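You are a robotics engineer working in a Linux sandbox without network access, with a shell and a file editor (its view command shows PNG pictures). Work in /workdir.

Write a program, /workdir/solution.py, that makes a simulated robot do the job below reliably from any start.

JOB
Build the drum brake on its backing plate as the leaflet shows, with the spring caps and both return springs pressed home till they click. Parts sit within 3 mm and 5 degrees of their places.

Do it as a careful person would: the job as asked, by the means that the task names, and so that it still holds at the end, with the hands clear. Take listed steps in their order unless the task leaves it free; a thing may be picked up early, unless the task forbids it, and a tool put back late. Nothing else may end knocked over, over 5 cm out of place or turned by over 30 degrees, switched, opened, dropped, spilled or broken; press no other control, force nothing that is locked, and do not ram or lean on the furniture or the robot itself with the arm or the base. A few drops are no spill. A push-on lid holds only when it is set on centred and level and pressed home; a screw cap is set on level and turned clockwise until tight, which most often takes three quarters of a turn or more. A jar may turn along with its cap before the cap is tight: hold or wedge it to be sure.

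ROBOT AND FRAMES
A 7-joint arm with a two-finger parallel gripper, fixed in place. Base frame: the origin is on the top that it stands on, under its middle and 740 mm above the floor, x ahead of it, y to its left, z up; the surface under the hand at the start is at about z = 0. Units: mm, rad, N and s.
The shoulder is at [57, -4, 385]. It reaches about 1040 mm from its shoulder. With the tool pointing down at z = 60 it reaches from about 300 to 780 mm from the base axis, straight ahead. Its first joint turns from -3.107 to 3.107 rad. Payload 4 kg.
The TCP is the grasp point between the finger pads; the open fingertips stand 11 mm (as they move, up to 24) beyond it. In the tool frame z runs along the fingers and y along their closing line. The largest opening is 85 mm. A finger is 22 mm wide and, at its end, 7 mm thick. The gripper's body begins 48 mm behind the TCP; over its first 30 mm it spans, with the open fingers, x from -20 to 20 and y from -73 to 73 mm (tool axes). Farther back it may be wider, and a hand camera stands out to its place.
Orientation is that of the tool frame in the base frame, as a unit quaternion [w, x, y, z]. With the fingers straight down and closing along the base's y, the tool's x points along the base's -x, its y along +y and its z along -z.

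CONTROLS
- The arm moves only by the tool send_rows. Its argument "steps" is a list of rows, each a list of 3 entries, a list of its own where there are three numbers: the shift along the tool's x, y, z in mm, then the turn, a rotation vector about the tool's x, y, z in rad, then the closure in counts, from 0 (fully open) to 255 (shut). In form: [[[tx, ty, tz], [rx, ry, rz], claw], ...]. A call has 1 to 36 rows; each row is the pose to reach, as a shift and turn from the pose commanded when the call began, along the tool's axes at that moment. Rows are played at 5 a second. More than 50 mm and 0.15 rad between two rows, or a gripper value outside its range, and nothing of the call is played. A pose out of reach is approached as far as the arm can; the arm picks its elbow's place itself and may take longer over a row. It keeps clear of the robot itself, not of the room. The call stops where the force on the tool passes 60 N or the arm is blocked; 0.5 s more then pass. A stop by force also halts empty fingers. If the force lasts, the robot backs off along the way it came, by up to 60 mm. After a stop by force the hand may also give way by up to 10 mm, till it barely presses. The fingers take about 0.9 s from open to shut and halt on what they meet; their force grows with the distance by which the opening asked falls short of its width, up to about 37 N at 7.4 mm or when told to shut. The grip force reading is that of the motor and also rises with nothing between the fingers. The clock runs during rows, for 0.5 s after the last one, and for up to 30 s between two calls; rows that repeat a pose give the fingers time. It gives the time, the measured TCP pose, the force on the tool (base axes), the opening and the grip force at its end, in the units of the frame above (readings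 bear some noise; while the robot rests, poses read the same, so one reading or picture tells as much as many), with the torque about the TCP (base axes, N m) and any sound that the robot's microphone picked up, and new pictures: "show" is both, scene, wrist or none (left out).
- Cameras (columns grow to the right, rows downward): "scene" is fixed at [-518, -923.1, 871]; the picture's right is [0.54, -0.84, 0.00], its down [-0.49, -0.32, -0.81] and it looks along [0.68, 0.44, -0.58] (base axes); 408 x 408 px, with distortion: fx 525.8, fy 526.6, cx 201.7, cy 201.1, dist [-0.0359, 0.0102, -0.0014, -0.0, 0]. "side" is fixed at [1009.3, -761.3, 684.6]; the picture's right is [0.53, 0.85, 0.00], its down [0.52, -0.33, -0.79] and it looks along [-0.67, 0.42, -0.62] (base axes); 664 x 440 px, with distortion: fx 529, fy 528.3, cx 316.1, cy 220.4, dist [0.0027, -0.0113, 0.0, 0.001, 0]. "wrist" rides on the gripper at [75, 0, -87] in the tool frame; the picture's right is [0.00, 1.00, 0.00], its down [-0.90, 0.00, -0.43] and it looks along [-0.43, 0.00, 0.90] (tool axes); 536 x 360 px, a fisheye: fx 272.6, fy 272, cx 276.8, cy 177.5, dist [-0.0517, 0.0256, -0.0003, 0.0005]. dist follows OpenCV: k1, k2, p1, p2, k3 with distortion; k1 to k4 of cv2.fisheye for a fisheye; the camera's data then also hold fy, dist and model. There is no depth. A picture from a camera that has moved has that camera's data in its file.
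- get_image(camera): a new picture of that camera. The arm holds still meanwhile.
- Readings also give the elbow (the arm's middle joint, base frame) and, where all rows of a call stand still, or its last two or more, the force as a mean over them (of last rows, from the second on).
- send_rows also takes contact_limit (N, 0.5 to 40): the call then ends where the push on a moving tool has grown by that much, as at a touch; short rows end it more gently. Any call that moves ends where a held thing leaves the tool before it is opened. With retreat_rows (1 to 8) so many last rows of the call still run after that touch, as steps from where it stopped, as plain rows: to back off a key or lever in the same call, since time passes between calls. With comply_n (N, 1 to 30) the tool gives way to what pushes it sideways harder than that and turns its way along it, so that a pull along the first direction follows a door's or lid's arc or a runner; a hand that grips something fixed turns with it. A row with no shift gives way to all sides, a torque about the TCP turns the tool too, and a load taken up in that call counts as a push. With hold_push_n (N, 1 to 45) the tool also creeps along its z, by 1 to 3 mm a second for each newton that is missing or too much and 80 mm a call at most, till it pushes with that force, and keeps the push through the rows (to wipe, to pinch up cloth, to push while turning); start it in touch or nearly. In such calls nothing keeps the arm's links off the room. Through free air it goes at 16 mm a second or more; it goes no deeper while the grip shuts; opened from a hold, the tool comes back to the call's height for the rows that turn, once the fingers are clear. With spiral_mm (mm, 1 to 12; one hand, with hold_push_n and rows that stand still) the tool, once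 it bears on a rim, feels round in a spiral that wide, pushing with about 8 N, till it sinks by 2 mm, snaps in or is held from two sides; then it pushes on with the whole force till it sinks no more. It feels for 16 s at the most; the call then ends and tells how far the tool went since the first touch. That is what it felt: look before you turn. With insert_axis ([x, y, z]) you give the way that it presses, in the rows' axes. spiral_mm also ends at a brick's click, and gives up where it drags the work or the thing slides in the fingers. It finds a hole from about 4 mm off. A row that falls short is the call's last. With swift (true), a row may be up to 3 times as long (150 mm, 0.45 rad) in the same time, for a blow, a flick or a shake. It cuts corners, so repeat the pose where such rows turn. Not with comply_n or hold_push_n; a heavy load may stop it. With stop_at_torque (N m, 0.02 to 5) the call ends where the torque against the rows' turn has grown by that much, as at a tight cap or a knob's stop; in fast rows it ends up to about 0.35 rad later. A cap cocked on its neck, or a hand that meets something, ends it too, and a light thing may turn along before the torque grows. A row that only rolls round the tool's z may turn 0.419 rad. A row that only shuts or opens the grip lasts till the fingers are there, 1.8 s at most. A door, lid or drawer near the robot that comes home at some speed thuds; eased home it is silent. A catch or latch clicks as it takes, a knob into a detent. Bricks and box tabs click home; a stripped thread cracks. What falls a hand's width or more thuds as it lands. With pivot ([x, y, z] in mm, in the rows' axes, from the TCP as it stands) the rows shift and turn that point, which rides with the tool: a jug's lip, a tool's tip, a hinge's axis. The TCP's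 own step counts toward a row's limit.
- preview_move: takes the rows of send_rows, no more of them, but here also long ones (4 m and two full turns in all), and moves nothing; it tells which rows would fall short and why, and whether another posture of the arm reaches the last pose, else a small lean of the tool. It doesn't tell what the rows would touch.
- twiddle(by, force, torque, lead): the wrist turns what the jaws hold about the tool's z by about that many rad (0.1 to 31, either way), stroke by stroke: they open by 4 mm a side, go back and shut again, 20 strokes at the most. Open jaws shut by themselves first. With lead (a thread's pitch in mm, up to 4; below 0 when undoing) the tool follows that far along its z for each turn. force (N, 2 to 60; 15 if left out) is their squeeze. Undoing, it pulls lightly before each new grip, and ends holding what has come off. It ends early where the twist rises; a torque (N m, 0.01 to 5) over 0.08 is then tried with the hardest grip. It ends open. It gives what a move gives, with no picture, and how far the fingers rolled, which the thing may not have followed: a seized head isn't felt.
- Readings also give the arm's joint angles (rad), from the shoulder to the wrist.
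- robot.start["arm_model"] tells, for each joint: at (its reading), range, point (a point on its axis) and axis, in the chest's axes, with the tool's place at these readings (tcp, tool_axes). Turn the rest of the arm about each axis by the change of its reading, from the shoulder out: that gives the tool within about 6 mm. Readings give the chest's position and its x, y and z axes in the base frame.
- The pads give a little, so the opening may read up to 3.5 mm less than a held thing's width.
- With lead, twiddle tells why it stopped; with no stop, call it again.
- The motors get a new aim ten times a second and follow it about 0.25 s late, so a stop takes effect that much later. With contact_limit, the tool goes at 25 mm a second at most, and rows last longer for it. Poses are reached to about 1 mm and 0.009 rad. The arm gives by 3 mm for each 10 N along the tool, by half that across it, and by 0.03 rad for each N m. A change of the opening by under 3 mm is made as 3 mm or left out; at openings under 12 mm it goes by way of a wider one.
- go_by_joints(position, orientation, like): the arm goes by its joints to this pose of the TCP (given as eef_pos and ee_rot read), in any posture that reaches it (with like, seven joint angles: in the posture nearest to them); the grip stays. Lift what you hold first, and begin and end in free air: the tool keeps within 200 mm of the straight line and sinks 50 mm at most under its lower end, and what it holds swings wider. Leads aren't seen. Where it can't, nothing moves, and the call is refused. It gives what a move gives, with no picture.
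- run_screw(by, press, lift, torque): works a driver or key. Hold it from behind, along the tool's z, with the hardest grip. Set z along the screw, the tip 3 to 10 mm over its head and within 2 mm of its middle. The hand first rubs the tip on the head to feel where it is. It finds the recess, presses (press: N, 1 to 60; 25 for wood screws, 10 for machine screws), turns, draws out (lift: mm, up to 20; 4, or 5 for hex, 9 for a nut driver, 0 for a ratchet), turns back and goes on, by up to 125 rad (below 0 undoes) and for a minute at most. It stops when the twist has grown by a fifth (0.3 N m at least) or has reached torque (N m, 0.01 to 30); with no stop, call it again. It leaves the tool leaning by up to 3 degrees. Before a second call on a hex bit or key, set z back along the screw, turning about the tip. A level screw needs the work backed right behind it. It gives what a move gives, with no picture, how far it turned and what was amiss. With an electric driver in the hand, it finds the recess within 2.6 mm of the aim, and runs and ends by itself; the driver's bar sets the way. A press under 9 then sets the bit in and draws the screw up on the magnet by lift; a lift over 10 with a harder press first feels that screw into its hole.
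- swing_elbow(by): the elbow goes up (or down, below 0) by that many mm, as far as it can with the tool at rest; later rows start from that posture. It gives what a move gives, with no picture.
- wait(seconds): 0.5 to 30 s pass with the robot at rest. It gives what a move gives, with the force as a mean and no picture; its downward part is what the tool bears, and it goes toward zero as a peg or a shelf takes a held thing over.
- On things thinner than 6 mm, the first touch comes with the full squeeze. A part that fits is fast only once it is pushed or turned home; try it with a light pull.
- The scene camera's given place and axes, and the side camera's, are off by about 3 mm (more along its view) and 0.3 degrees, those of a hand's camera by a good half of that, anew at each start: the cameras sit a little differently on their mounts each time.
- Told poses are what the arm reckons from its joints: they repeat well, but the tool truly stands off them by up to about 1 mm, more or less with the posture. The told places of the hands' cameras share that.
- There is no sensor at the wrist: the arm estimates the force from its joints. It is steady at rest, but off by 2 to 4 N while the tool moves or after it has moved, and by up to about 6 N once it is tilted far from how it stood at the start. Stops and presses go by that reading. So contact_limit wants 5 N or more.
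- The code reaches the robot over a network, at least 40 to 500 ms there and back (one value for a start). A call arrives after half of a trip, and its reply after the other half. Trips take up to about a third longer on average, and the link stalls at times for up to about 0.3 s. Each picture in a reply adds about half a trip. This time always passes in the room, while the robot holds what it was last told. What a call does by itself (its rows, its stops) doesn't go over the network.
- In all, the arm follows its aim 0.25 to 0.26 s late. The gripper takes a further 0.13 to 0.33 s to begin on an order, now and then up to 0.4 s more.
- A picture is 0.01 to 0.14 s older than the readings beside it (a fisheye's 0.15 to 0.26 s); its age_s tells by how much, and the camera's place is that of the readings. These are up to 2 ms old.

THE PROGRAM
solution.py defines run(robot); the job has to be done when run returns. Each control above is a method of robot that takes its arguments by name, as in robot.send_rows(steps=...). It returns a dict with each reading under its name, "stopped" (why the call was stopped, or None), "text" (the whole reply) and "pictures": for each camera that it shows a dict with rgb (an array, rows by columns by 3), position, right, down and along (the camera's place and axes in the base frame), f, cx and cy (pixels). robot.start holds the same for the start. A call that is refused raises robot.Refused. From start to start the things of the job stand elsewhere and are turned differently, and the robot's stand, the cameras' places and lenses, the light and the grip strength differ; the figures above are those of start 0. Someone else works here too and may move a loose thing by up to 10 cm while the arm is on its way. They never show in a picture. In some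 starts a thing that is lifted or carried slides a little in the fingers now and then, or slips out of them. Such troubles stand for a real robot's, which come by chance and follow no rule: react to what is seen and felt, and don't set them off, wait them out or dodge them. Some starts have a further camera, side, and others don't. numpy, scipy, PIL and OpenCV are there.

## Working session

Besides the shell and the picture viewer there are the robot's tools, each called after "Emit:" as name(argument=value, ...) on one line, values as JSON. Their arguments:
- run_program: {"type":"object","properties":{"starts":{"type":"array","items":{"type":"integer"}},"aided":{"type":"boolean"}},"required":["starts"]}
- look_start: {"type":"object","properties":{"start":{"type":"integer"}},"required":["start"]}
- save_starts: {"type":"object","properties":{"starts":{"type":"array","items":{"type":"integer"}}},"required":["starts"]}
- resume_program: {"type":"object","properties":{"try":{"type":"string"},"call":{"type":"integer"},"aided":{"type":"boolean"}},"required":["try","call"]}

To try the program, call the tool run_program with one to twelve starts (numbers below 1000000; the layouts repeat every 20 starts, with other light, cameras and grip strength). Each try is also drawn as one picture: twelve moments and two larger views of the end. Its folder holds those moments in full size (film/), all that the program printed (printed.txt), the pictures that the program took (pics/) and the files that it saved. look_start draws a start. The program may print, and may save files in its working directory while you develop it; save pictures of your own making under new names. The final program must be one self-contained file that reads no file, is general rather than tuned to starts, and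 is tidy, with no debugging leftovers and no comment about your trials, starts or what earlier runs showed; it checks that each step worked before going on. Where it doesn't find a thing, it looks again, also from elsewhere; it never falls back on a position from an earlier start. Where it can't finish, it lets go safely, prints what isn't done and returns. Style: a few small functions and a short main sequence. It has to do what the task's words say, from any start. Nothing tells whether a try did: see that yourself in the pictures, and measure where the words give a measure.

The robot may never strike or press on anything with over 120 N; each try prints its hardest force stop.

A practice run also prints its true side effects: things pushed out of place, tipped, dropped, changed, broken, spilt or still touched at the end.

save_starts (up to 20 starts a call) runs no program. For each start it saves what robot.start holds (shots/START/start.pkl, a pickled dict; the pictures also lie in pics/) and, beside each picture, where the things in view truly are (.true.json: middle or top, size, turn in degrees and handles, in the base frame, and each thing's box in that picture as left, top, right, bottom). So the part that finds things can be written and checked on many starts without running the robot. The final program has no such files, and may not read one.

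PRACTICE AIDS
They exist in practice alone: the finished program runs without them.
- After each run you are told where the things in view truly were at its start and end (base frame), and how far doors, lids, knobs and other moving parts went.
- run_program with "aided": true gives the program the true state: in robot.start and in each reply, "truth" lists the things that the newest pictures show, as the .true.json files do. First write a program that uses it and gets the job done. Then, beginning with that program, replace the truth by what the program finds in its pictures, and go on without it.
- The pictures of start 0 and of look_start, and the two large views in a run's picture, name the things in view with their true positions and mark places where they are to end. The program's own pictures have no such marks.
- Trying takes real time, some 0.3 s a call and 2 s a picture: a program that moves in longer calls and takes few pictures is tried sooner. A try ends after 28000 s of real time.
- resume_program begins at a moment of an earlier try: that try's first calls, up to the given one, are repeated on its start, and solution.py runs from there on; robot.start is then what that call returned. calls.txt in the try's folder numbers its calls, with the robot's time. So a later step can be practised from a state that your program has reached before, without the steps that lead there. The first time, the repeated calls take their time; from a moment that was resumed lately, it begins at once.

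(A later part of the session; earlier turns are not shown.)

```bash
cd /workdir; cat -n dev/main.py | sed -n 330,640p
```

```text
   330	        top = np.arange(len(shape)), (peaks * np.exp(-0.5 * (steps[4:-4] / reach) ** 2)).argmax(1)
   331	        shift = steps[4:-4][top[1]] + np.clip((before - after) / (before + after - 2 * middle - 1e-6), -1, 1)[top] / 8
   332	        seen = self.sees(apply(T, shape[:, :3]))
   333	        found = seen & (peaks[top] > 5)
   334	        return shape[found, :3], (pixel + shift[:, None] * normal)[found], normal[found], max(seen.sum(), 0.4 * len(seen))
   335	
   336	
   337	def solve(residuals, x, sigma):
   338	    """A few robust Gauss-Newton steps on pixel residuals; x is expected within sigma of zero."""
   339	    for _ in range(3):
   340	        r = residuals(x)
   341	        J = np.stack([(residuals(x + 1e-3 * step) - r) * 1e3 for step in np.diag(sigma)], 1)
   342	        weight = 4 / (1 + (r / (0.4 + np.median(abs(r)))) ** 2) if len(r) else r
   343	        x = x - sigma * np.linalg.solve(J.T @ (weight[:, None] * J) + np.eye(len(x)), J.T @ (weight * r) + x / sigma)
   344	    return x
   345	
   346	
   347	def misses(views, T, marks):
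   348	    return np.concatenate([((view.project(apply(T, points)) - pixel) * normal).sum(1)
   349	                           for view, (points, pixel, normal, _) in zip(views, marks)])
   350	
   351	
   352	def fit(views, shape, T, sigma, reaches=(5, 3, 2, 1.5)):
   353	    """Moves a shape onto the pictures' edges. Gives its pose and the share of its edges that agree."""
   354	    x, sigma = np.zeros(6), np.maximum(sigma, 1e-4)
   355	    for reach in reaches:
   356	        marks = [view.edges(shape, T @ motion(x), reach) for view in views]
   357	        x = solve(lambda x: misses(views, T @ motion(x), marks), x, sigma)
   358	    agreeing = (abs(misses(views, T @ motion(x), marks)) < 1).sum()
   359	    return T @ motion(x), agreeing / sum(mark[3] for mark in marks)
   360	
   361	
   362	def best(results):
   363	    return max(results, key=lambda result: result[1])
   364	
   365	
   366	def calibrate(views, shape, plate):
   367	    """Finds how the hand camera sits on its mount, from views of the plate from several sides."""
   368	    def arrange(x):
   369	        for view in views:
   370	            view.camera = view.told @ motion(x[:6])
   371	        return plate @ pose(x[6], x[7], 0, x[8])
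   372	
   373	    x, sigma = np.zeros(9), np.array([1, 1, 1, 0.003, 0.003, 0.003, 5, 5, 0.1])
   374	    for reach in (8, 6, 4, 3, 2, 1.5, 1.5):
   375	        T = arrange(x)
   376	        marks = [view.edges(shape, T, reach) for view in views]
   377	        x = solve(lambda x: misses(views, arrange(x), marks), x, sigma)
   378	    return x[:6], arrange(x)
   379	
   380	
   381	def ramp(value, low, high):
   382	    return np.clip((value - low) / (high - low), 0, 1)
   383	
   384	
   385	def novelty(colours, earlier):
   386	    """A weight for each pixel that favours what has changed since an earlier picture."""
   387	    return 0.25 + 0.75 * ramp(abs(cv2.blur(colours - earlier, (3, 3))).max(-1), 0.08, 0.25)
   388	
   389	
   390	def likeness(colours, colour):
   391	    """How much each pixel is of a colour."""
   392	    r, g, b = np.moveaxis(colours, -1, 0)
   393	    grey = ramp(b - r, 0.08, 0.25) * ramp(b - g, 0.06, 0.18) * ramp(b - r, 0.7, 0.5)
   394	    return {"grey": grey, "steel": grey * ramp(g, -0.6, -0.3),
   395	            "dark": ramp(b - g, 0.09, 0.17) * ramp(r - g, 0.35, 0.22) * ramp(g, -0.05, -0.4),
   396	            "gold": ramp(g - b, 0.17, 0.35) * ramp(r - g, 0.35, 0.2), "red": ramp(r - g, 0.2, 0.45),
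   397	            "green": ramp(g - r, 0.13, 0.27) * ramp(g - b, -0.2, -0.1)}[colour]
   398	
   399	
   400	def evidence(views, grid, colour):
   401	    """How much each point of a grid looks of a colour, over all views."""
   402	    total, weights = 0, 1e-20
   403	    for view in views:
   404	        colours, weight = view.colours(grid)
   405	        match = likeness(colours, colour) * (novelty(colours, view.earlier.colours(grid)[0]) if view.earlier else 1)
   406	        total, weights = total + weight * match, weights + weight
   407	    return (total / weights).astype(np.float32)
   408	
   409	
   410	def stencil(face, yaw, cell):
   411	    """A kernel that takes the mean inside a polygon less the mean around it."""
   412	    half = int(np.linalg.norm(face[:, :2], axis=1).max() / cell) + 8
   413	    inside = np.zeros((2 * half + 1,) * 2, np.float32)
   414	    cv2.fillPoly(inside, [np.round(16 * (apply(pose(yaw=yaw), face)[:, :2] / cell + half)).astype(np.int32)], 1, shift=4)
   415	    around = cv2.dilate(inside, np.ones((3, 3)), iterations=5) - cv2.dilate(inside, np.ones((3, 3)))
   416	    return inside / inside.sum() - around / around.sum()
   417	
   418	
   419	def search(views, frame, box, face, colour, turns=0, cell=1.5, count=6):
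   420	    """The likeliest places of a level face of one colour in a box of a frame, each with its contrast."""
   421	    yaws = np.arange(0, 2 * np.pi / turns, min(0.2, 4 * cell / abs(face[:, :2]).max())) if turns else [0.0]
   422	    kernels = [stencil(face, yaw, cell) for yaw in yaws]
   423	    margin = len(kernels[0]) // 2
   424	    xs, ys = (np.arange(low - margin * cell, high + margin * cell, cell) for low, high in box)
   425	    grid = apply(frame, np.stack(np.broadcast_arrays(xs, ys[:, None], face[0, 2]), -1))
   426	    picture = evidence(views, grid, colour)
   427	    scores = np.stack([cv2.filter2D(picture, -1, kernel) for kernel in kernels])
   428	    top, places = scores.max(0)[margin:-margin, margin:-margin].copy(), []
   429	    for _ in range(count):
   430	        row, column = np.unravel_index(top.argmax(), top.shape)
   431	        yaw = yaws[scores[:, row + margin, column + margin].argmax()]
   432	        places.append((frame @ pose(xs[column + margin], ys[row + margin], 0, yaw), top[row, column]))
   433	        cv2.circle(top, (int(column), int(row)), 8 + margin // 2, -1, -1)
   434	    return places
   435	
   436	
   437	def sightings(views, frame, box, part, heights, count=1):
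   438	    """The likeliest places of a part whose middle is at one of some heights, the best first."""
   439	    face = lifted(part.face, part.middle[2] - part.face[0, 2])
   440	    places = [place for z in heights for place in
   441	              search(views, at_height(frame, z - part.middle[2]), box, face, part.colour, part.turns, 1.5, count)]
   442	    distinct = []
   443	    for T, contrast in sorted(places, key=lambda place: -place[1]):
   444	        if all(distance(T, other) > 22 for other, _ in distinct):
   445	            distinct.append((T, contrast))
   446	    return distinct[:count]
   447	
   448	
   449	def overlay(views, shoe, T):
   450	    """The pose near T that lays the most of a shoe onto pixels of its colour."""
   451	    cloud, T = SHOE_CLOUD * [shoe.side, 1, 1] - shoe.middle, T @ pose(*shoe.middle)
   452	    random, mean, spread = np.random.default_rng(0), np.zeros(6), np.diag([25, 30, 25, 0.15, 0.25, 0.25]) ** 2
   453	    for _ in range(16):
   454	        x = random.multivariate_normal(mean, spread, 800)
   455	        points = cloud @ Rotation.from_rotvec(-x[:, 3:]).as_matrix() + x[:, None, :3]
   456	        elite = x[np.argsort(-evidence(views, apply(T, points), shoe.colour).mean(1))[:50]]
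   457	        mean, spread = elite.mean(0), 1.5 * np.cov(elite.T)
   458	    return T @ motion(mean) @ pose(*-shoe.middle)
   459	
   460	
   461	def shoe_starts(views, shoe, guesses, yaw):
   462	    """Poses from which to fit a shoe that lies flat, leans on the work or stands on its lining."""
   463	    starts = [(shoe, T @ pitched(angle, shoe.middle)) for T in guesses for angle in (-0.24, -0.12, 0, 0.12, 0.24)]
   464	    level = pose(*apply(guesses[0], shoe.middle)[:2], 50, yaw) @ pose(*-shoe.middle)
   465	    for tilt in (0.2, 1.35):
   466	        T = overlay(views, shoe, level @ pitched(shoe.side * tilt, shoe.middle))
   467	        cradle = replace(shoe, shape=[CRADLE], width=3, play=20, tilt=np.pi / 2)
   468	        starts.append((shoe, T) if T[2, 2] > 0.7 else (cradle, T @ pitched(-shoe.side * np.pi / 2) @ pose(shoe.side * 15, 0, -100)))
   469	    return starts
   470	
   471	
   472	def small_starts(part, guesses):
   473	    """Poses from which to fit a small part that stands or lies in any of its ways."""
   474	    turns = [pose(yaw=yaw) @ pose(x) for yaw in np.arange(0, 6.28, 0.39) for x in (0, 6)]
   475	    lies = [part.toppled(*way) for way in part.lies]
   476	    return [(part, T) for T in guesses] + [(lie, T @ turn) for lie in lies for T in guesses for turn in turns]
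   477	
   478	
   479	def recognise(views, surveyed, part, guess, yaw):
   480	    """How a part lies near a guess. Gives the part as it lies, its pose and the score."""
   481	    def sighted(heights):
   482	        return sightings(views + surveyed, guess, ((-40, 40),) * 2, part, heights)[0][0]
   483	
   484	    guesses = [guess, sighted(range(8, 72, 4))]
   485	    if part.is_shoe:
   486	        starts, sigma = shoe_starts(views + surveyed, part, guesses, yaw), TILTED
   487	    else:
   488	        below = [floor for floor in FLOORS if floor < apply(guesses[1], part.middle)[2]]
   489	        starts, sigma = small_starts(part, guesses + [sighted([floor + 8]) for floor in below[-2:]]), FALLEN
   490	    fits = [(lie, *lie.fit(views, T, sigma, (8, 4))) for lie, T in starts]
   491	    fits = sorted(fits, key=lambda result: (bool(result[0].lies and result[0].tilt), -result[2]))[:12]
   492	    lie, T, score = max(((lie, *lie.fit(views, T, sigma)) for lie, T, _ in fits), key=lambda result: result[2])
   493	    if lie is CAP and fit(views, CAP_HOLE, T, FALLEN / 6, (2, 1.5))[1] > 0.6:
   494	        lie = CAP.toppled(180, 0, 0, CAP.width)
   495	    for floor in FLOORS:
   496	        if abs(T[2, 3] - lie.rest - floor) < 3 and T[2, 2] > 0.998:
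   497	            T, _ = lie.fit(views, pose(*T[:2, 3], lie.rest + floor, yaw_of(T)), LEVEL)
   498	    return lie, T, score
   499	
   500	
   501	# ---------------------------------------------------------------- the arm
   502	
   503	class Arm:
   504	    """The robot's moves in the base frame; `aim` is the commanded pose and `tool` the measured one."""
   505	
   506	    def __init__(self, robot):
   507	        self.robot, self.claw, self.clicks, self.mount, self.aim = robot, 0, 0, np.zeros(6), np.eye(4)
   508	        self.note(robot.start)
   509	
   510	    def note(self, reply, trust=1.0):
   511	        w, x, y, z = reply["ee_rot"]
   512	        self.tool = pose(*reply["eef_pos"])
   513	        self.tool[:3, :3] = Rotation.from_quat([x, y, z, w]).as_matrix()
   514	        self.aim = blend(self.aim, self.tool, trust)
   515	        self.gap, self.push = reply["finger_gap"], reply["contact_force"][2]
   516	        self.clicks += any(sound in str(reply.get("heard")) for sound in ("snap", "click"))
   517	
   518	    def move(self, goal, step=40.0, gap=None, hold=0, again=True, **options):
   519	        """Goes straight to a pose in rows of at most `step` mm, and goes on where a part only shifted in the grip."""
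   520	        if gap is not None:
   521	            self.claw = int(np.clip(round((85.2 - gap) / 0.334), 0, 255))
   522	        twist = twist_between(self.aim, goal)
   523	        count = max(np.linalg.norm(twist[:3]) / step, np.linalg.norm(twist[3:]) / 0.14)
   524	        count = int(np.clip(np.ceil(count), 1, 36 - hold))
   525	        rows = [[(twist[:3] * k / count).tolist(), (twist[3:] * k / count).tolist(), self.claw]
   526	                for k in range(1, count + 1)]
   527	        reply = self.robot.send_rows(steps=rows + rows[-1:] * hold, **options)
   528	        self.aim = goal
   529	        self.note(reply, 1.0 if reply["stopped"] or "hold_push_n" in options else 0.2)
   530	        if "left the tool" in str(reply["stopped"]) and self.gap > 3 and again:
   531	            return self.move(goal, step, None, hold, False, **options)
   532	        return reply
   533	
   534	    def travel(self, goal):
   535	        """Goes to a pose in free air with the elbow up."""
   536	        x, y, z, w = Rotation.from_matrix(goal[:3, :3]).as_quat()
   537	        like = [azimuth(goal), 0.7, 0, 1.7, 0, 0.8, wrap(yaw_of(goal) - azimuth(goal))]
   538	        try:
   539	            self.note(self.robot.go_by_joints(position=goal[:3, 3].tolist(), orientation=[w, x, y, z], like=like))
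   540	        except self.robot.Refused:
   541	            self.move(goal)
   542	
   543	    def rise(self, z=TRAVEL):
   544	        if self.aim[2, 3] < z - 1:
   545	            self.move(at_height(self.aim, z), step=20)
   546	
   547	    def set_fingers(self, gap):
   548	        self.move(self.aim, gap=gap, hold=2)
   549	
   550	    def look(self, goal=None, **options):
   551	        reply = self.move(self.aim if goal is None else goal, hold=2, show="wrist", **options)
   552	        return View(reply["pictures"]["wrist"], self.mount, self.tool, self.gap)
   553	
   554	
   555	def tool_for(part, T):
   556	    """The tool's pose for gripping a part that lies at T; far out it leans to reach."""
   557	    tips = T @ part.grip
   558	    lean = np.clip((reach_of(tips) - 727) / 140, 0, 0.25)
   559	    return tips @ pitched(lean, np.array([0, 0, -4])) @ pose(z=-fingertip(part.width))
   560	
   561	
   562	def grips(lie):
   563	    """The ways to take a part as it lies, the usual one first."""
   564	    if lie.is_shoe:
   565	        by_rim = replace(lie, width=7.5, play=20, grip=pose(15.5 * lie.side, 0, 12) @ lie.grip)
   566	        return [replace(way, grip=pose(yaw=yaw) @ way.grip) for yaw in (0, 0.35, -0.35) for way in (lie, by_rim)]
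   567	    x, z = np.concatenate([item[:, 0] for item in lie.shape]), lie.middle[2] - 3
   568	    if lie.tilt and lie.name == RETURN.name:
   569	        ways = [(12, hand(0, y, z, SOUTH)) for y in (0, 16, -16)] + [(lie.width, hand(0, 0, z + 5, EAST))]
   570	    elif lie.tilt:
   571	        ways = [(lie.width, hand(0, 0, z, EAST)), (np.ptp(x), hand((x.min() + x.max()) / 2, 0, z, SOUTH))]
   572	    elif lie.turns:
   573	        ways = [(lie.width, lie.grip)] + [(26, lie.grip @ pose(yaw=np.pi / 2))] * (lie is CAM)
   574	    else:
   575	        ways = [(lie.width, lie.grip @ pose(yaw=k * np.pi / 8)) for k in (0, 4, 2, 6, 1, 5, 3, 7)]
   576	    return [replace(lie, width=width, grip=grip @ pose(shift), play=play)
   577	            for shift in (0, 6, -6) for play in (12, 6) for width, grip in ways]
   578	
   579	
   580	def intrusion(obstacles, lie, T):
   581	    """How far points reach into the room that the open fingers need round a part."""
   582	    x, y, z = apply(np.linalg.inv(T @ lie.grip), obstacles).T
   583	    beside = (lie.width + lie.play) / 2 + 10 + np.maximum(-z - 20, 0) - abs(y)
   584	    return max(np.min([12.5 - abs(x), beside, 1 - z], axis=0).max(), 0)
   585	
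   586	
   587	def leaning_grip(lie):
   588	    """A grip from the side of a toppled part's top, with the fingertips' lower corner just clear of the table."""
   589	    tips = hand(*lie.middle, WEST) @ pitched(LEAN) @ pose(z=1.5)
   590	    clearance = apply(tips, np.array([-11, 0, 0]))[2] + lie.rest
   591	    return tips @ pose(max(1.5 - clearance, 0) / np.sin(LEAN))
   592	
   593	
   594	# ---------------------------------------------------------------- the job
   595	
   596	class Bench:
   597	    """What is known of the work, and the steps that are done to it."""
   598	
   599	    def __init__(self, robot):
   600	        self.arm, self.plate = Arm(robot), None
   601	        self.done, self.earlier, self.homes, self.left, self.span, self.misses = [], [], {}, None, 0.0, 0
   602	
   603	    def landmarks(self):
   604	        """The edges by which the plate is known, given the shoes that cover it."""
   605	        halves = [lifted(shoe.shape[0], 36) if shoe in self.done else bare
   606	                  for shoe, bare in ((LEADING, mirrored(PLATE_HALF)), (TRAILING, PLATE_HALF))]
   607	        return [HUB, *halves] + ([] if self.done else [BUSH])
   608	
   609	    def spot_plate(self, above, yaws):
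   610	        """Looks down from a pose; gives the plate if it is in view, turned by about one of the yaws."""
   611	        self.arm.travel(above)
   612	        view, shape = self.arm.look(), self.landmarks()
   613	        (T, _), = search([view], at_height(above @ TOOL_DOWN, 0), ((-350, 200), (-350, 350)), PLATE_FACE, "grey", 0, 3, 1)
   614	        T, _ = best(fit([view], PLATE_ROUND, T @ pose(x, y), LEVEL) for x in (-8, 0, 8) for y in (-8, 0, 8))
   615	        T, score = best(fit([view], shape, pose(*T[:2, 3], 0, yaw), LEVEL, (4, 2)) for yaw in yaws)
   616	        print("plate", T[:3, 3], yaw_of(T), score)
   617	        return T if score > 0.4 else None
   618	
   619	    def find_plate(self):
   620	        """Finds the plate from the fixed cameras, or else by looking round, and measures it from three sides."""
   621	        arm = self.arm
   622	        arm.rise(OVERHEAD + 30)
   623	        fixed = [View(picture) for name, picture in arm.robot.start["pictures"].items() if name != "wrist"]
   624	        guesses = [T for T, _ in search(fixed, np.eye(4), ((-300, 900), (-850, 850)), PLATE_FACE, "grey", 0, 4, 3)]
   625	        guesses += [pose(*ARM_AXIS, 0, yaw) @ pose(500) for yaw in (0, -0.9, 0.9, -1.8, 1.8)]
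   626	        for guess in (guess for guess in guesses if 300 < reach_of(guess) < 650):
   627	            plate = self.spot_plate(hand(*guess[:2, 3], OVERHEAD, azimuth(guess)), np.arange(0, 6.28, 0.08))
   628	            if plate is None:
   629	                continue
   630	            views = []
   631	            for z, heading in ((165, WEST), (125, SOUTH), (165, EAST)):
   632	                arm.travel(plate @ hand(0, 0, z, heading))
   633	                views.append(arm.look())
   634	            mount, plate = calibrate(views, self.landmarks(), plate)
   635	            print("mount", mount * [1, 1, 1, 1e3, 1e3, 1e3], plate[:3, 3], yaw_of(plate), fit(views, self.landmarks(), plate, LEVEL)[1])
   636	            if fit(views, self.landmarks(), plate, LEVEL)[1] > 0.45:
   637	                arm.mount, self.plate = mount, plate
   638	                return
   639	            arm.rise(OVERHEAD)
   640	        raise Lost("the backing plate was not found")
```

```bash
cd /workdir; cat -n dev/main.py | sed -n 640,960p
```

```text
   640	        raise Lost("the backing plate was not found")
   641	
   642	    def plate_stayed(self, view):
   643	        """Checks the plate against a picture, and finds it anew where it has moved."""
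   644	        plate, score = fit([view], self.landmarks(), self.plate, LEVEL, (3, 2, 1.5))
   645	        print("  plate", twist_between(self.plate, plate), score)
   646	        if score < 0.27:
   647	            self.arm.rise()
   648	            plate = self.spot_plate(self.plate @ hand(0, 0, 230, SOUTH), yaw_of(self.plate) + np.arange(-0.3, 0.3, 0.06))
   649	        if plate is not None and distance(plate, self.plate) > 1.5:
   650	            self.plate = plate
   651	            return False
   652	        return score >= 0.27
   653	
   654	    def survey(self, offset=0):
   655	        """Takes pictures along the board."""
   656	        self.arm.rise()
   657	        views = []
   658	        for x in (-320, -20, 250):
   659	            self.arm.travel(self.plate @ hand(x, offset - 10, 235, SOUTH))
   660	            views.append(self.arm.look(gap=OPEN))
   661	        return views
   662	
   663	    def find(self, part):
   664	        """The pose of the nearest such part that stands on the board, if a new survey shows one."""
   665	        self.earlier = self.survey()
   666	        places = search(self.earlier, raised(self.plate, BOARD + part.rest), NEAR, part.face, part.colour, part.turns)
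   667	        fits = [(*part.fit(self.earlier, T, LEVEL), contrast) for T, contrast in places
   668	                if contrast > 0.25 and distance(T @ part.grip, self.plate) > 112]
   669	        print("  found", [(np.round(T[:2, 3]).tolist(), round(float(a), 2), round(float(b), 2)) for T, a, b in fits])
   670	        least = max([0.2] + [0.62 * score * contrast for _, score, contrast in fits])
   671	        return min((T for T, score, contrast in fits if score * contrast > least), key=reach_of, default=None)
   672	
   673	    def examine(self, part, guess, surveyed, turn):
   674	        """Looks at a place from two sides; gives the part as it lies there, its pose and the score."""
   675	        arm, views = self.arm, []
   676	        middle = guess @ pose(*part.middle)
   677	        for side in (-1.1, 0.5):
   678	            above = hand(*middle[:2, 3], TRAVEL + 20, azimuth(middle) + side + turn) @ pose(min(0, 700 - reach_of(middle)))
   679	            arm.travel(above)
   680	            views.append(arm.look(above if part.is_shoe else at_height(above, 105), step=15, contact_limit=10))
   681	            arm.rise()
   682	        lie, T, score = recognise(views, surveyed, part, guess, yaw_of(self.plate))
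   683	        print("  examined", guess[:3, 3], [0], np.degrees(lie.tilt), T[:3, 3], yaw_of(T), score)
   684	        return lie, T, score
   685	
   686	    def leads(self, part, fitted):
   687	        """Places to examine, with the score that convinces there: where the part was let go, where something has
   688	        changed, and what shows from elsewhere."""
   689	        left, self.left = self.left, None
   690	        if left is not None:
   691	            yield left, [], 0, 0.5
   692	        for offset, turn in ((0, 0), (0, -0.5), (-60, 0.4)):
   693	            views = self.survey(offset)
   694	            for view, earlier in zip(views, self.earlier):
   695	                view.earlier = None if offset else earlier
   696	            places = [(T, contrast) for T, contrast in sightings(views, self.plate, FAR, part, range(8, 72, 12), 5)
   697	                      if all(distance(T, seat) > 15 for seat in fitted)]
   698	            print("  sighted", [(np.round(T[:3, 3]).tolist(), round(float(a), 2)) for T, a in places])
   699	            for T, contrast in places[:3]:
   700	                if contrast > max(0.1, 0.5 * places[0][1]):
   701	                    yield T, views, turn, 0.45 if contrast > 0.3 and not offset else 0.58
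   702	
   703	    def locate(self, part):
   704	        """Seeks a part that may lie anywhere and anyhow; gives it as it lies, and its pose."""
   705	        fitted = [self.plate @ pose(*spot) for other, spot in STEPS[:len(self.done)] if other is part]
   706	        for guess, surveyed, turn, least in self.leads(part, fitted):
   707	            lie, T, score = self.examine(part, guess, surveyed, turn)
   708	            if score > least and all(distance(T, seat) > 10 for seat in fitted):
   709	                return lie, T
   710	        raise Lost(f"the {part.name} was not found")
   711	
   712	    def choose_grip(self, lie, T):
   713	        """The part with the grip that keeps clearest of the work, or with the next best after a miss."""
   714	        fitted = [apply(pose(*spot), item[:, :3]) for part, spot in STEPS[:len(self.done)] for item in part.shape]
   715	        fixed = np.vstack([HUB, BUSH, STEADY_POSTS, PLATE_HALF, mirrored(PLATE_HALF)])[:, :3]
   716	        obstacles = apply(self.plate, np.vstack([fixed, *fitted]))
   717	        ways = sorted(grips(lie), key=lambda way: intrusion(obstacles, way, T))
   718	        way = ways[self.misses % len(ways)]
   719	        print("  grip", self.misses, way.width, way.play, way.grip[:3, 3], yaw_of(way.grip), intrusion(obstacles, way, T))
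   720	        toward_leaflet = wrap(yaw_of(T @ way.grip) - yaw_of(self.plate) - 0.4) > 0 and not lie.is_shoe
   721	        return replace(way, grip=way.grip @ pose(yaw=np.pi * toward_leaflet))
   722	
   723	    def approach(self, part, T):
   724	        """Brings the open fingers round the part, as long as the pictures show it lying still; gives its pose."""
   725	        arm = self.arm
   726	        arm.travel(at_height(tool_for(part, T), TRAVEL))
   727	        for _ in range(5):
   728	            view = arm.look(raised(tool_for(part, T), 45), gap=part.width + part.play)
   729	            seen, score = part.fit([view], T, LEVEL)
   730	            shift, T = distance(seen, T), seen
   731	            print("  seen", T[:3, 3], yaw_of(T), score, shift)
   732	            if score < 0.4:
   733	                raise Trouble("it is no longer where it lay")
   734	            if shift < 1.2:
   735	                break
   736	        goal = tool_for(part, T)
   737	        seen, score = part.fit([arm.look(goal, step=4, contact_limit=10)], T, LEVEL)
   738	        print("  at", seen[:3, 3], score, arm.tool[2, 3] - goal[2, 3])
   739	        if score < 0.3 or distance(seen, T) > 2 or arm.tool[2, 3] > goal[2, 3] + 2.5:
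   740	            self.left, self.misses = seen if score > 0.3 else None, self.misses + 1
   741	            raise Trouble("the fingers did not get round it")
   742	        return blend(T, seen, 0.5)
   743	
   744	    def pick(self, part, T):
   745	        """Lifts the part; gives its pose in the tool's frame."""
   746	        arm = self.arm
   747	        T = self.approach(part, T)
   748	        arm.set_fingers(0)
   749	        print("  gap", arm.gap)
   750	        self.span = arm.gap
   751	        if abs(arm.gap - part.width) > 2.5 and not (part.tilt and arm.gap > 8):
   752	            arm.set_fingers(max(arm.gap, part.width) + part.play)
   753	            self.misses += 1
   754	            raise Trouble("the grip is not right")
   755	        if not part.tilt and distance(T, self.homes.get(part.name, T)) < 5:
   756	            self.homes[part.name] = T
   757	        self.misses = 0
   758	        held = np.linalg.inv(arm.tool) @ T
   759	        held[1, 3] -= (held @ part.grip)[1, 3]
   760	        arm.move(raised(arm.aim, 20), step=5)
   761	        arm.rise()
   762	        self.check_hold()
   763	        return held
   764	
   765	    def check_hold(self):
   766	        if self.arm.gap < self.span - 4:
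   767	            raise Trouble("it slipped out of the fingers")
   768	
   769	    def carry(self, goal):
   770	        self.arm.move(at_height(goal, TRAVEL), step=15)
   771	        self.check_hold()
   772	
   773	    def regauge(self, part, view, held):
   774	        """A shoe's pose in the fingers, where it may have slid. Small parts are left to the sense of touch."""
   775	        if not part.is_shoe:
   776	            return held
   777	        T, score = best(part.fit([view], raised(view.tool @ held, -drop), IN_HAND) for drop in (0, 4, 8))
   778	        print("  in hand", twist_between(view.tool @ held, T), score)
   779	        return np.linalg.inv(view.tool) @ T if score > 0.5 else held
   780	
   781	    def touch(self, goal, entry):
   782	        """Lowers the held part till it bears."""
   783	        self.arm.move(raised(goal, entry + 6), step=8)
   784	        self.arm.move(raised(goal, -4), step=1, contact_limit=8)
   785	        self.check_hold()
   786	        print("  touch", self.arm.tool[:3, 3] - goal[:3, 3], self.arm.push)
   787	
   788	    def lower(self, part, goal):
   789	        """Sets the held part into its hole, feeling for that where it bears early. Tells whether it is in."""
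   790	        arm = self.arm
   791	        arm.clicks = 0
   792	        self.touch(goal, part.entry)
   793	        if arm.tool[2, 3] - goal[2, 3] > (4.5 if part.crown else 2):
   794	            arm.move(arm.aim, hold=3, hold_push_n=12, spiral_mm=4, insert_axis=(-arm.aim[2, :3]).tolist())
   795	            self.check_hold()
   796	            print("  spiral", arm.tool[:3, 3] - goal[:3, 3], arm.clicks)
   797	        return arm.clicks or arm.tool[2, 3] - goal[2, 3] < min(0.55 * part.entry, 8.5)
   798	
   799	    def press(self, floor):
   800	        """Pushes down step by step till it clicks, gets hard or reaches a height, and eases off."""
   801	        arm = self.arm
   802	        while not arm.clicks and arm.push < 32 and arm.tool[2, 3] > floor and arm.aim[2, 3] > floor - 14:
   803	            arm.move(raised(arm.aim, -2), step=1, hold=1)
   804	            print("  press", arm.tool[2, 3] - floor, arm.push, arm.clicks)
   805	        arm.move(raised(arm.aim, 0.3 * max(arm.push, 0)))
   806	
   807	    def release(self, part, held):
   808	        T = self.arm.tool @ held
   809	        self.left = pose(*apply(T, part.middle), yaw_of(T)) @ pose(*-part.middle)
   810	        self.arm.set_fingers(self.span + 7)
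   811	        self.arm.move(raised(self.arm.aim, 25), step=8)
   812	
   813	    def place(self, part, spot, held):
   814	        """Carries the part to its spot on the plate and sets it in; tells whether it went in."""
   815	        arm = self.arm
   816	        for attempt in range(4):
   817	            goal = self.plate @ pose(*spot) @ np.linalg.inv(held)
   818	            self.carry(goal)
   819	            view = arm.look(raised(goal, part.entry + 10), step=5, contact_limit=10)
   820	            self.check_hold()
   821	            held = self.regauge(part, view, held)
   822	            goal = self.plate @ pose(*spot) @ np.linalg.inv(held)
   823	            if (attempt > 1 or self.plate_stayed(view)) and self.lower(part, goal):
   824	                if part.crown:
   825	                    self.press(goal[2, 3] - 4)
   826	                self.release(part, held)
   827	                return True
   828	            arm.move(raised(arm.aim, 20), step=5)
   829	            arm.rise()
   830	        return False
   831	
   832	    def put_back(self, part, held):
   833	        """Returns the held part to where the first of its kind stood."""
   834	        if part.name not in self.homes:
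   835	            raise Lost(f"there is nowhere to stand the {part.name}")
   836	        goal = part.alike(self.homes[part.name], yaw_of(self.arm.aim @ held)) @ np.linalg.inv(held)
   837	        self.carry(goal)
   838	        self.lower(part, goal)
   839	        self.release(part, held)
   840	
   841	    def set_down(self, lie, held, T):
   842	        """Lays the held part on the table, turned as at T."""
   843	        T = raised(T, TABLE - apply(T, np.vstack(lie.shape))[:, 2].min())
   844	        self.carry(T @ np.linalg.inv(held))
   845	        self.touch(T @ np.linalg.inv(held), 4)
   846	        self.arm.move(raised(self.arm.aim, 0.3 * max(self.arm.push, 0)))
   847	        self.release(lie, held)
   848	
   849	    def let_go(self):
   850	        """Sets whatever still hangs in the fingers down in the clearing."""
   851	        arm = self.arm
   852	        arm.rise()
   853	        if arm.claw == 255 and arm.gap > 3:
   854	            above = self.plate @ hand(*CLEARING[:2], TRAVEL, SOUTH)
   855	            arm.travel(above)
   856	            arm.move(at_height(above, fingertip(0)), step=4, contact_limit=8)
   857	            arm.set_fingers(arm.gap + 10)
   858	            arm.rise()
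   859	
   860	    def fetch(self, lie, T):
   861	        """Lays a toppled part in the clearing with its top to the east; a return spring is rolled toward its side."""
   862	        held = self.pick(self.choose_grip(lie, T), T)
   863	        roll = min(lie.tilt - 1.37, 0.7) * (lie.name == RETURN.name)
   864	        self.carry(self.plate @ hand(*CLEARING[:3], SOUTH))
   865	        self.set_down(lie, held, self.plate @ pose(*CLEARING) @ pitched(-roll, lie.middle))
   866	
   867	    def stand_up(self, lie, T):
   868	        """Takes a part that lies in the clearing with a leaning hand and turns it toward upright."""
   869	        held = self.pick(replace(lie, grip=leaning_grip(lie)), T)
   870	        if lie.name == RETURN.name:
   871	            self.put_back(RETURN, held @ pitched(lie.tilt, lie.middle) @ pose(yaw=lie.spin))
   872	        else:
   873	            self.set_down(lie, held, self.plate @ pose(*CLEARING) @ pitched(-min(lie.tilt, 1.82), lie.middle))
   874	
   875	    def set_right(self, lie, T):
   876	        """Brings a toppled part one step nearer to standing."""
   877	        clearing = self.plate @ pose(*CLEARING)
   878	        T = lie.alike(T, yaw_of(clearing))
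   879	        ready = distance(T, clearing) < 20 and abs(wrap(yaw_of(T) - yaw_of(clearing))) < 0.3
   880	        if ready and not (lie.name == RETURN.name and lie.tilt > 1.5):
   881	            self.stand_up(lie, T)
   882	        else:
   883	            self.fetch(lie, T)
   884	
   885	    def press_home(self, part, seat):
   886	        """Presses a part that has not clicked with the shut fingertips."""
   887	        top = seat @ hand(0, -2 * part.turns, part.crown + fingertip(0), yaw_of(part.grip))
   888	        self.arm.rise()
   889	        self.arm.travel(at_height(top, TRAVEL))
   890	        self.arm.move(raised(top, 25), gap=0, hold=4)
   891	        self.arm.move(raised(top, -2), step=1, contact_limit=8)
   892	        self.press(top[2, 3] - 3)
   893	        self.arm.move(raised(top, 25), step=8)
   894	
   895	    def sits(self, part, seat):
   896	        """Looks whether the part is on its seat."""
   897	        view = self.arm.look(raised(tool_for(part, seat), 55), gap=OPEN)
   898	        seen, score = part.fit([view], seat, LEVEL)
   899	        print("  placed", twist_between(seat, seen), score)
   900	        return score > 0.35 and distance(seen, seat) < 2.8
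   901	
   902	    def fit_part(self, part, T, spot):
   903	        """Takes a standing part to its spot; tells whether it sits there."""
   904	        T = part.alike(T, yaw_of(self.plate))
   905	        held, tool = self.pick(self.choose_grip(part, T), T), self.arm.tool
   906	        held = np.linalg.inv(tool) @ part.alike(tool @ held, yaw_of(tool) - yaw_of(part.grip))
   907	        if not self.place(part, spot, held):
   908	            self.put_back(part, held)
   909	            raise Trouble("it did not go in")
   910	        return self.sits(part, self.plate @ pose(*spot))
   911	
   912	    def install(self, part, spot):
   913	        """One step of the leaflet, tried anew as long as there is hope."""
   914	        lie, T, self.misses, self.left = part, self.find(part), 0, None
   915	        if T is not None:
   916	            self.homes.setdefault(part.name, T)
   917	        for _ in range(14):
   918	            try:
   919	                lie, T = self.locate(part) if T is None else (lie, T)
   920	                if lie.tilt:
   921	                    self.set_right(lie, T)
   922	                elif on_seat(part, T, self.plate @ pose(*spot)) or self.fit_part(part, T, spot):
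   923	                    break
   924	            except Trouble as trouble:
   925	                print(f"{part.name}: {trouble}; looking again")
   926	                self.let_go()
   927	            T = None
   928	        else:
   929	            raise Lost(f"the {part.name} could not be fitted")
   930	        for _ in range(2):
   931	            if part.crown and not self.arm.clicks:
   932	                self.press_home(part, self.plate @ pose(*spot))
   933	        if part.crown and not self.arm.clicks:
   934	            print(f"{part.name}: pressed hard, but no click was heard")
   935	        self.done.append(part)
   936	
   937	
   938	def on_seat(part, T, seat):
   939	    off = twist_between(seat, part.alike(T, yaw_of(seat)))
   940	    return np.linalg.norm(off[:2]) < 2.8 and abs(off[2]) < 5 and np.linalg.norm(off[3:]) < 0.08 + 0.1 * (part is CAM)
   941	
   942	
   943	def run(robot):
   944	    bench = Bench(robot)
   945	    try:
   946	        bench.find_plate()
   947	        for part, spot in STEPS:
   948	            print("==", part.name)
   949	            bench.install(part, spot)
   950	    except (Lost, robot.Refused) as reason:
   951	        print(f"Stopped: {reason}. Not fitted:", ", ".join(part.name for part, _ in STEPS[len(bench.done):]))
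   952	        bench.let_go()
   953	    bench.arm.rise(200)
   954	    bench.arm.set_fingers(OPEN)
```

```bash
cd /workdir/dev; cat t15.py; echo ------; cat t13.py; echo ------; cat x2.py; echo ------; cat tail.py; echo; cat ed.py; cat rep.sh; cat chk.py
```

```text
from t13 import *
def ev(views,grid):
    tot=w=1e-9
    for v in views:
        px=v.project(grid).astype(np.float32); wt=v.sees(grid)*1.0
        tot=tot+wt*cv2.remap(v.cache,px,None,cv2.INTER_LINEAR); w=w+wt
    return tot/np.maximum(w,len(views)-1)
def over(views,T,mode,N=600):
    cloud=CRADLE[::5,:3]*[.75,1,.92]
    random, mean, spread = np.random.default_rng(0), np.zeros(6), np.diag([30, 30, 2, 0.1, 0.2, 0.3]) ** 2
    for _ in range(12):
        x = random.multivariate_normal(mean, spread, N)
        points = cloud @ Rotation.from_rotvec(-x[:, 3:]).as_matrix() + x[:, None, :3]
        if mode==0: e=ev(views, apply(T, points)).mean(1)
        else: e=evidence(views,apply(T, points),views[0].col).mean(1)
        e=e-0.01*(x[:,2]/2)**2
        elite = x[np.argsort(-e)[:40]]
        mean, spread = elite.mean(0), 1.5 * np.cov(elite.T)
    return T @ motion(mean), e.max()
def two(k):
    c=C[k]; part,vs,sv,guess=setup(c); out=f"{k} {c['id']} tilt {c['truth']['tilt']}"
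    for v in vs+sv:
        v.cache=(likeness(v.light,part.colour)*(novelty(v.light,v.earlier.light) if v.earlier else 1)).astype(np.float32); v.col=part.colour
    lie=replace(part, shape=[CRADLE], width=3, play=20, tilt=np.pi / 2)
    for views,mode in ((sv,0),(sv+vs,0),(sv+vs,1)):
        R=[]
        for z in (14,40):
            T,e=over(views,pose(*apply(guess,part.middle)[:2],z,yaw_of(c['P'])),mode)
            T,s=lie.fit(vs,T,np.array([3,3,3,.1,.1,.05]),(8,5,3,2,1.5)); R.append((T,s))
        T,s=best(R); out+=f" | {np.linalg.norm(centre(lie,T)-c['truth']['centre']):3.0f} tilt {np.degrees(np.arccos(abs(T[2,0]))):3.0f} s {s:.2f} o {min(r[1] for r in R):.2f}"
    return out
with mp.Pool(2) as p: print(*p.map(two,[166,167,168,176,177,178,179,202,203,204,205,206,207]),sep='\n')
------
from logs import *
import time, multiprocessing as mp
cv2.setNumThreads(1)
C=pickle.load(open('ex.pkl','rb'))
def mk(c,key): return [View(pic(dict(pictures=p)),c['m'],tool,gap) for p,tool,gap in c[key]]
def setup(c):
    part=PARTS[c['part']]; vs,sv,ea=mk(c,'views'),mk(c,'surveyed'),mk(c,'earlier')
    for a,b in zip(sv,ea): a.earlier=None if c['shifted'] else b
    guess=pose(*c['guess'],yaw_of(c['P']))
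    if part.turns and sv:
        G=at_height(guess,guess[2,3]); guess=search(sv,G,((-2,2),)*2,lifted(part.face,part.middle[2]-part.face[0,2]),part.colour,part.turns,1.5,1)[0][0]
    return part,vs,sv,guess
CEN={'brake cam':18.5,'anchor pin':14,'steady spring':8,'spring cap':5,'return spring':12}
def centre(lie,T):
    if lie.is_shoe: c=np.array([np.sign(lie.grip[0,3])*52.6,2.5,15]) if not lie.tilt else None
    else: c=np.array([0,0,CEN[lie.name]])
    base=PARTS[lie.name]
    if lie.is_shoe: c=np.array([np.sign(base.grip[0,3])*52.6,2.5,15])
    if lie.is_shoe and lie.tilt: return apply(T,np.array([0,2.5,47.4]))
    return apply(T@pitched(lie.tilt,base.middle)@pose(yaw=lie.spin),c)
def one(k):
    c=C[k]; part,vs,sv,guess=setup(c); t=time.time(); lie,T,s=recognise(vs,sv,part,guess,yaw_of(c['P'])); tr=c['truth']
    e=centre(lie,T)-tr['centre']; tilt=np.degrees(np.arccos((T@pitched(lie.tilt*(lie.side if lie.is_shoe else 1)))[2,2]))
    ok=np.linalg.norm(e)<4 and abs(tilt-tr.get('tilt',0)%(180 if 'steady' in c['part'] else 360))<20
    return ok,s,f"{k:3} {c['id']:11} {c['part']:13} true tilt {tr.get('tilt',0):3} z {tr['centre'][2]:3.0f} | tilt {tilt:3.0f} err {np.round(e,1)} score {s:.2f} t {time.time()-t:.0f} {'' if ok else 'BAD'}"
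if __name__=='__main__':
    ks=[int(a) for a in sys.argv[2:]] or [k for k,c in enumerate(C) if c['near'] and re.search(sys.argv[1],c['part'])]
    with mp.Pool(2) as p: R=p.map(one,ks,1)
    for ok,s,line in R:
        if not ok or s<.55 or len(ks)<12: print(line)
    print(sum(r[0] for r in R),'of',len(R))
------

DROPS = [.3, .6, .6, .25, .25, .25, .25, .25, .25, .3, .3]
_carry, _install = Bench.carry, Bench.install
def install(self, part, spot):
    self.rng = np.random.default_rng(int(self.arm.robot.start['pictures']['wrist']['rgb'].mean() * 1e4) + len(self.done))
    self.part = part; self.to_drop = self.rng.uniform() < DROPS[len(self.done)]
    _install(self, part, spot)
def carry(self, goal):
    if self.to_drop:
        self.to_drop = False; arm, rng = self.arm, self.rng
        share = rng.uniform(0.45, 0.97); a = rng.uniform(0, 6.28); tilt = 0.05 if self.part.is_shoe else rng.uniform(0.0, 0.2)
        level = blend(arm.aim, at_height(goal, TRAVEL), share)
        arm.move(level @ motion([0, 0, 0, tilt * np.cos(a), tilt * np.sin(a), 0]))
        arm.set_fingers(self.span + 14); arm.move(level, gap=0, hold=4)
        print('DROP', self.part.name, share)
        self.check_hold()
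    _carry(self, goal)
Bench.install, Bench.carry = install, carry
------

import pickle, sys, time as _time
np.set_printoptions(precision=2, suppress=True, linewidth=160)
LOG, TRUTH, START = [], {}, {}
_print = print
def print(*a):
    a = [round(float(x), 3) if isinstance(x, (float, np.floating)) else x for x in a]
    with open('out.txt', 'a') as f: _print('[%d]' % (len(LOG)-1), *a, file=f)
def _pack(r):
    r = dict(r)
    if r.get('pictures'):
        r['pictures'] = {k: {**p, 'rgb': cv2.imencode('.png', p['rgb'])[1].tobytes()} for k, p in r['pictures'].items()}
    return r
class Spy:
    def __init__(s, robot):
        s.robot = robot; s.start = robot.start; s.Refused = robot.Refused; s.n = 0
        LOG.append(dict(call='start', args={}, reply=_pack(robot.start), where=[], part=None))
        for t in robot.start.get('truth', []):
            TRUTH.setdefault(t['name'], []).append(t); START.setdefault(t['name'], []).append(t)
    def __getattr__(s, name):
        def call(**kw):
            f = sys._getframe(1); where = []; part = None
            while f and f.f_code.co_name != 'run':
                where.append('%s:%d' % (f.f_code.co_name, f.f_lineno)); part = f.f_locals.get('part', part); f = f.f_back
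            r = getattr(s.robot, name)(**kw)
            LOG.append(dict(call=name, args=kw, reply=_pack(r), where=where, part=getattr(part, 'name', None)))
            if r.get('heard') and r['heard'] != 'snap': print('   HEARD', r['heard'])
            if r.get('stopped') and 'changed by as much' not in r['stopped']: print('   STOP', where, r['stopped'][:110])
            return r
        return call
FITS = []
_View_init = View.__init__
def _init(self, *a, **k):
    _View_init(self, *a, **k); self.index = len(LOG) - 1
View.__init__ = _init
_fit = fit
def fit(views, shape, T, *a, **k):
    out = _fit(views, shape, T, *a, **k)
    if sys._getframe(1).f_code.co_name != '<genexpr>': FITS.append(dict(views=[(v.index, v.camera) for v in views], shape=shape, T0=T, T=out[0], score=out[1], where=sys._getframe(2 if sys._getframe(1).f_code.co_name == 'fit' else 1).f_code.co_name))
    return out
_run = run
def run(robot):
    t0 = _time.time(); c0 = _time.process_time()
    try:
        spy = Spy(robot); _run(spy); spy.get_image(camera='wrist')
    finally:
        pickle.dump((LOG, FITS), open('log.pkl', 'wb')); print('calls', len(LOG), 'real', _time.time() - t0, 'cpu', _time.process_time() - c0)

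s=open('/workdir/dev/main.py').read()
def rep(a,b,n=1):
    global s
    assert s.count(a)>=1,a
    s=s.replace(a,b) if n==0 else s.replace(a,b,n)
def between(a,b,new):
    global s
    i=s.index(a); j=s.index(b,i) if b else len(s); s=s[:i]+new+s[j:]
def done(): open('/workdir/dev/main.py','w').write(s)
#!/bin/bash
# rep.sh pattern : short account of the runs
for d in $(ls -dv /workdir/runs/$1); do echo "## $(basename $d)"; grep -E 'DROP|examined|grip [1-9]|grip 0 7.5|again|Stopped|STOP|no click|calls|hole|spiral' $d/out.txt | sed -E 's/examined \[[^]]*\] \[[^]]*\]/ex/; s/; looking again//; s/ +/ /g' | cut -c1-${2:-130}; tail -3 $d/printed.txt | grep -E 'Error|line'; done
# chk.py pattern: real slips and the like in short
import sys,glob,re
for d in sorted(glob.glob('/workdir/runs/'+sys.argv[1]),key=lambda d:int(d.split('start')[1])):
    t=open(d+'/out.txt').read()
    ev=[re.sub(r'\[\d+\] +','',l).replace('; looking again','') for l in t.splitlines() if re.search('again|Stopped|no click|HEARD',l)]
    pl=[float(l.split()[-1]) for l in t.splitlines() if 'placed' in l]
    print(d.split('/')[-1],'examined',t.count('examined'),'spiral',t.count('  spiral'),'minplaced',min(pl,default=0),ev)
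```

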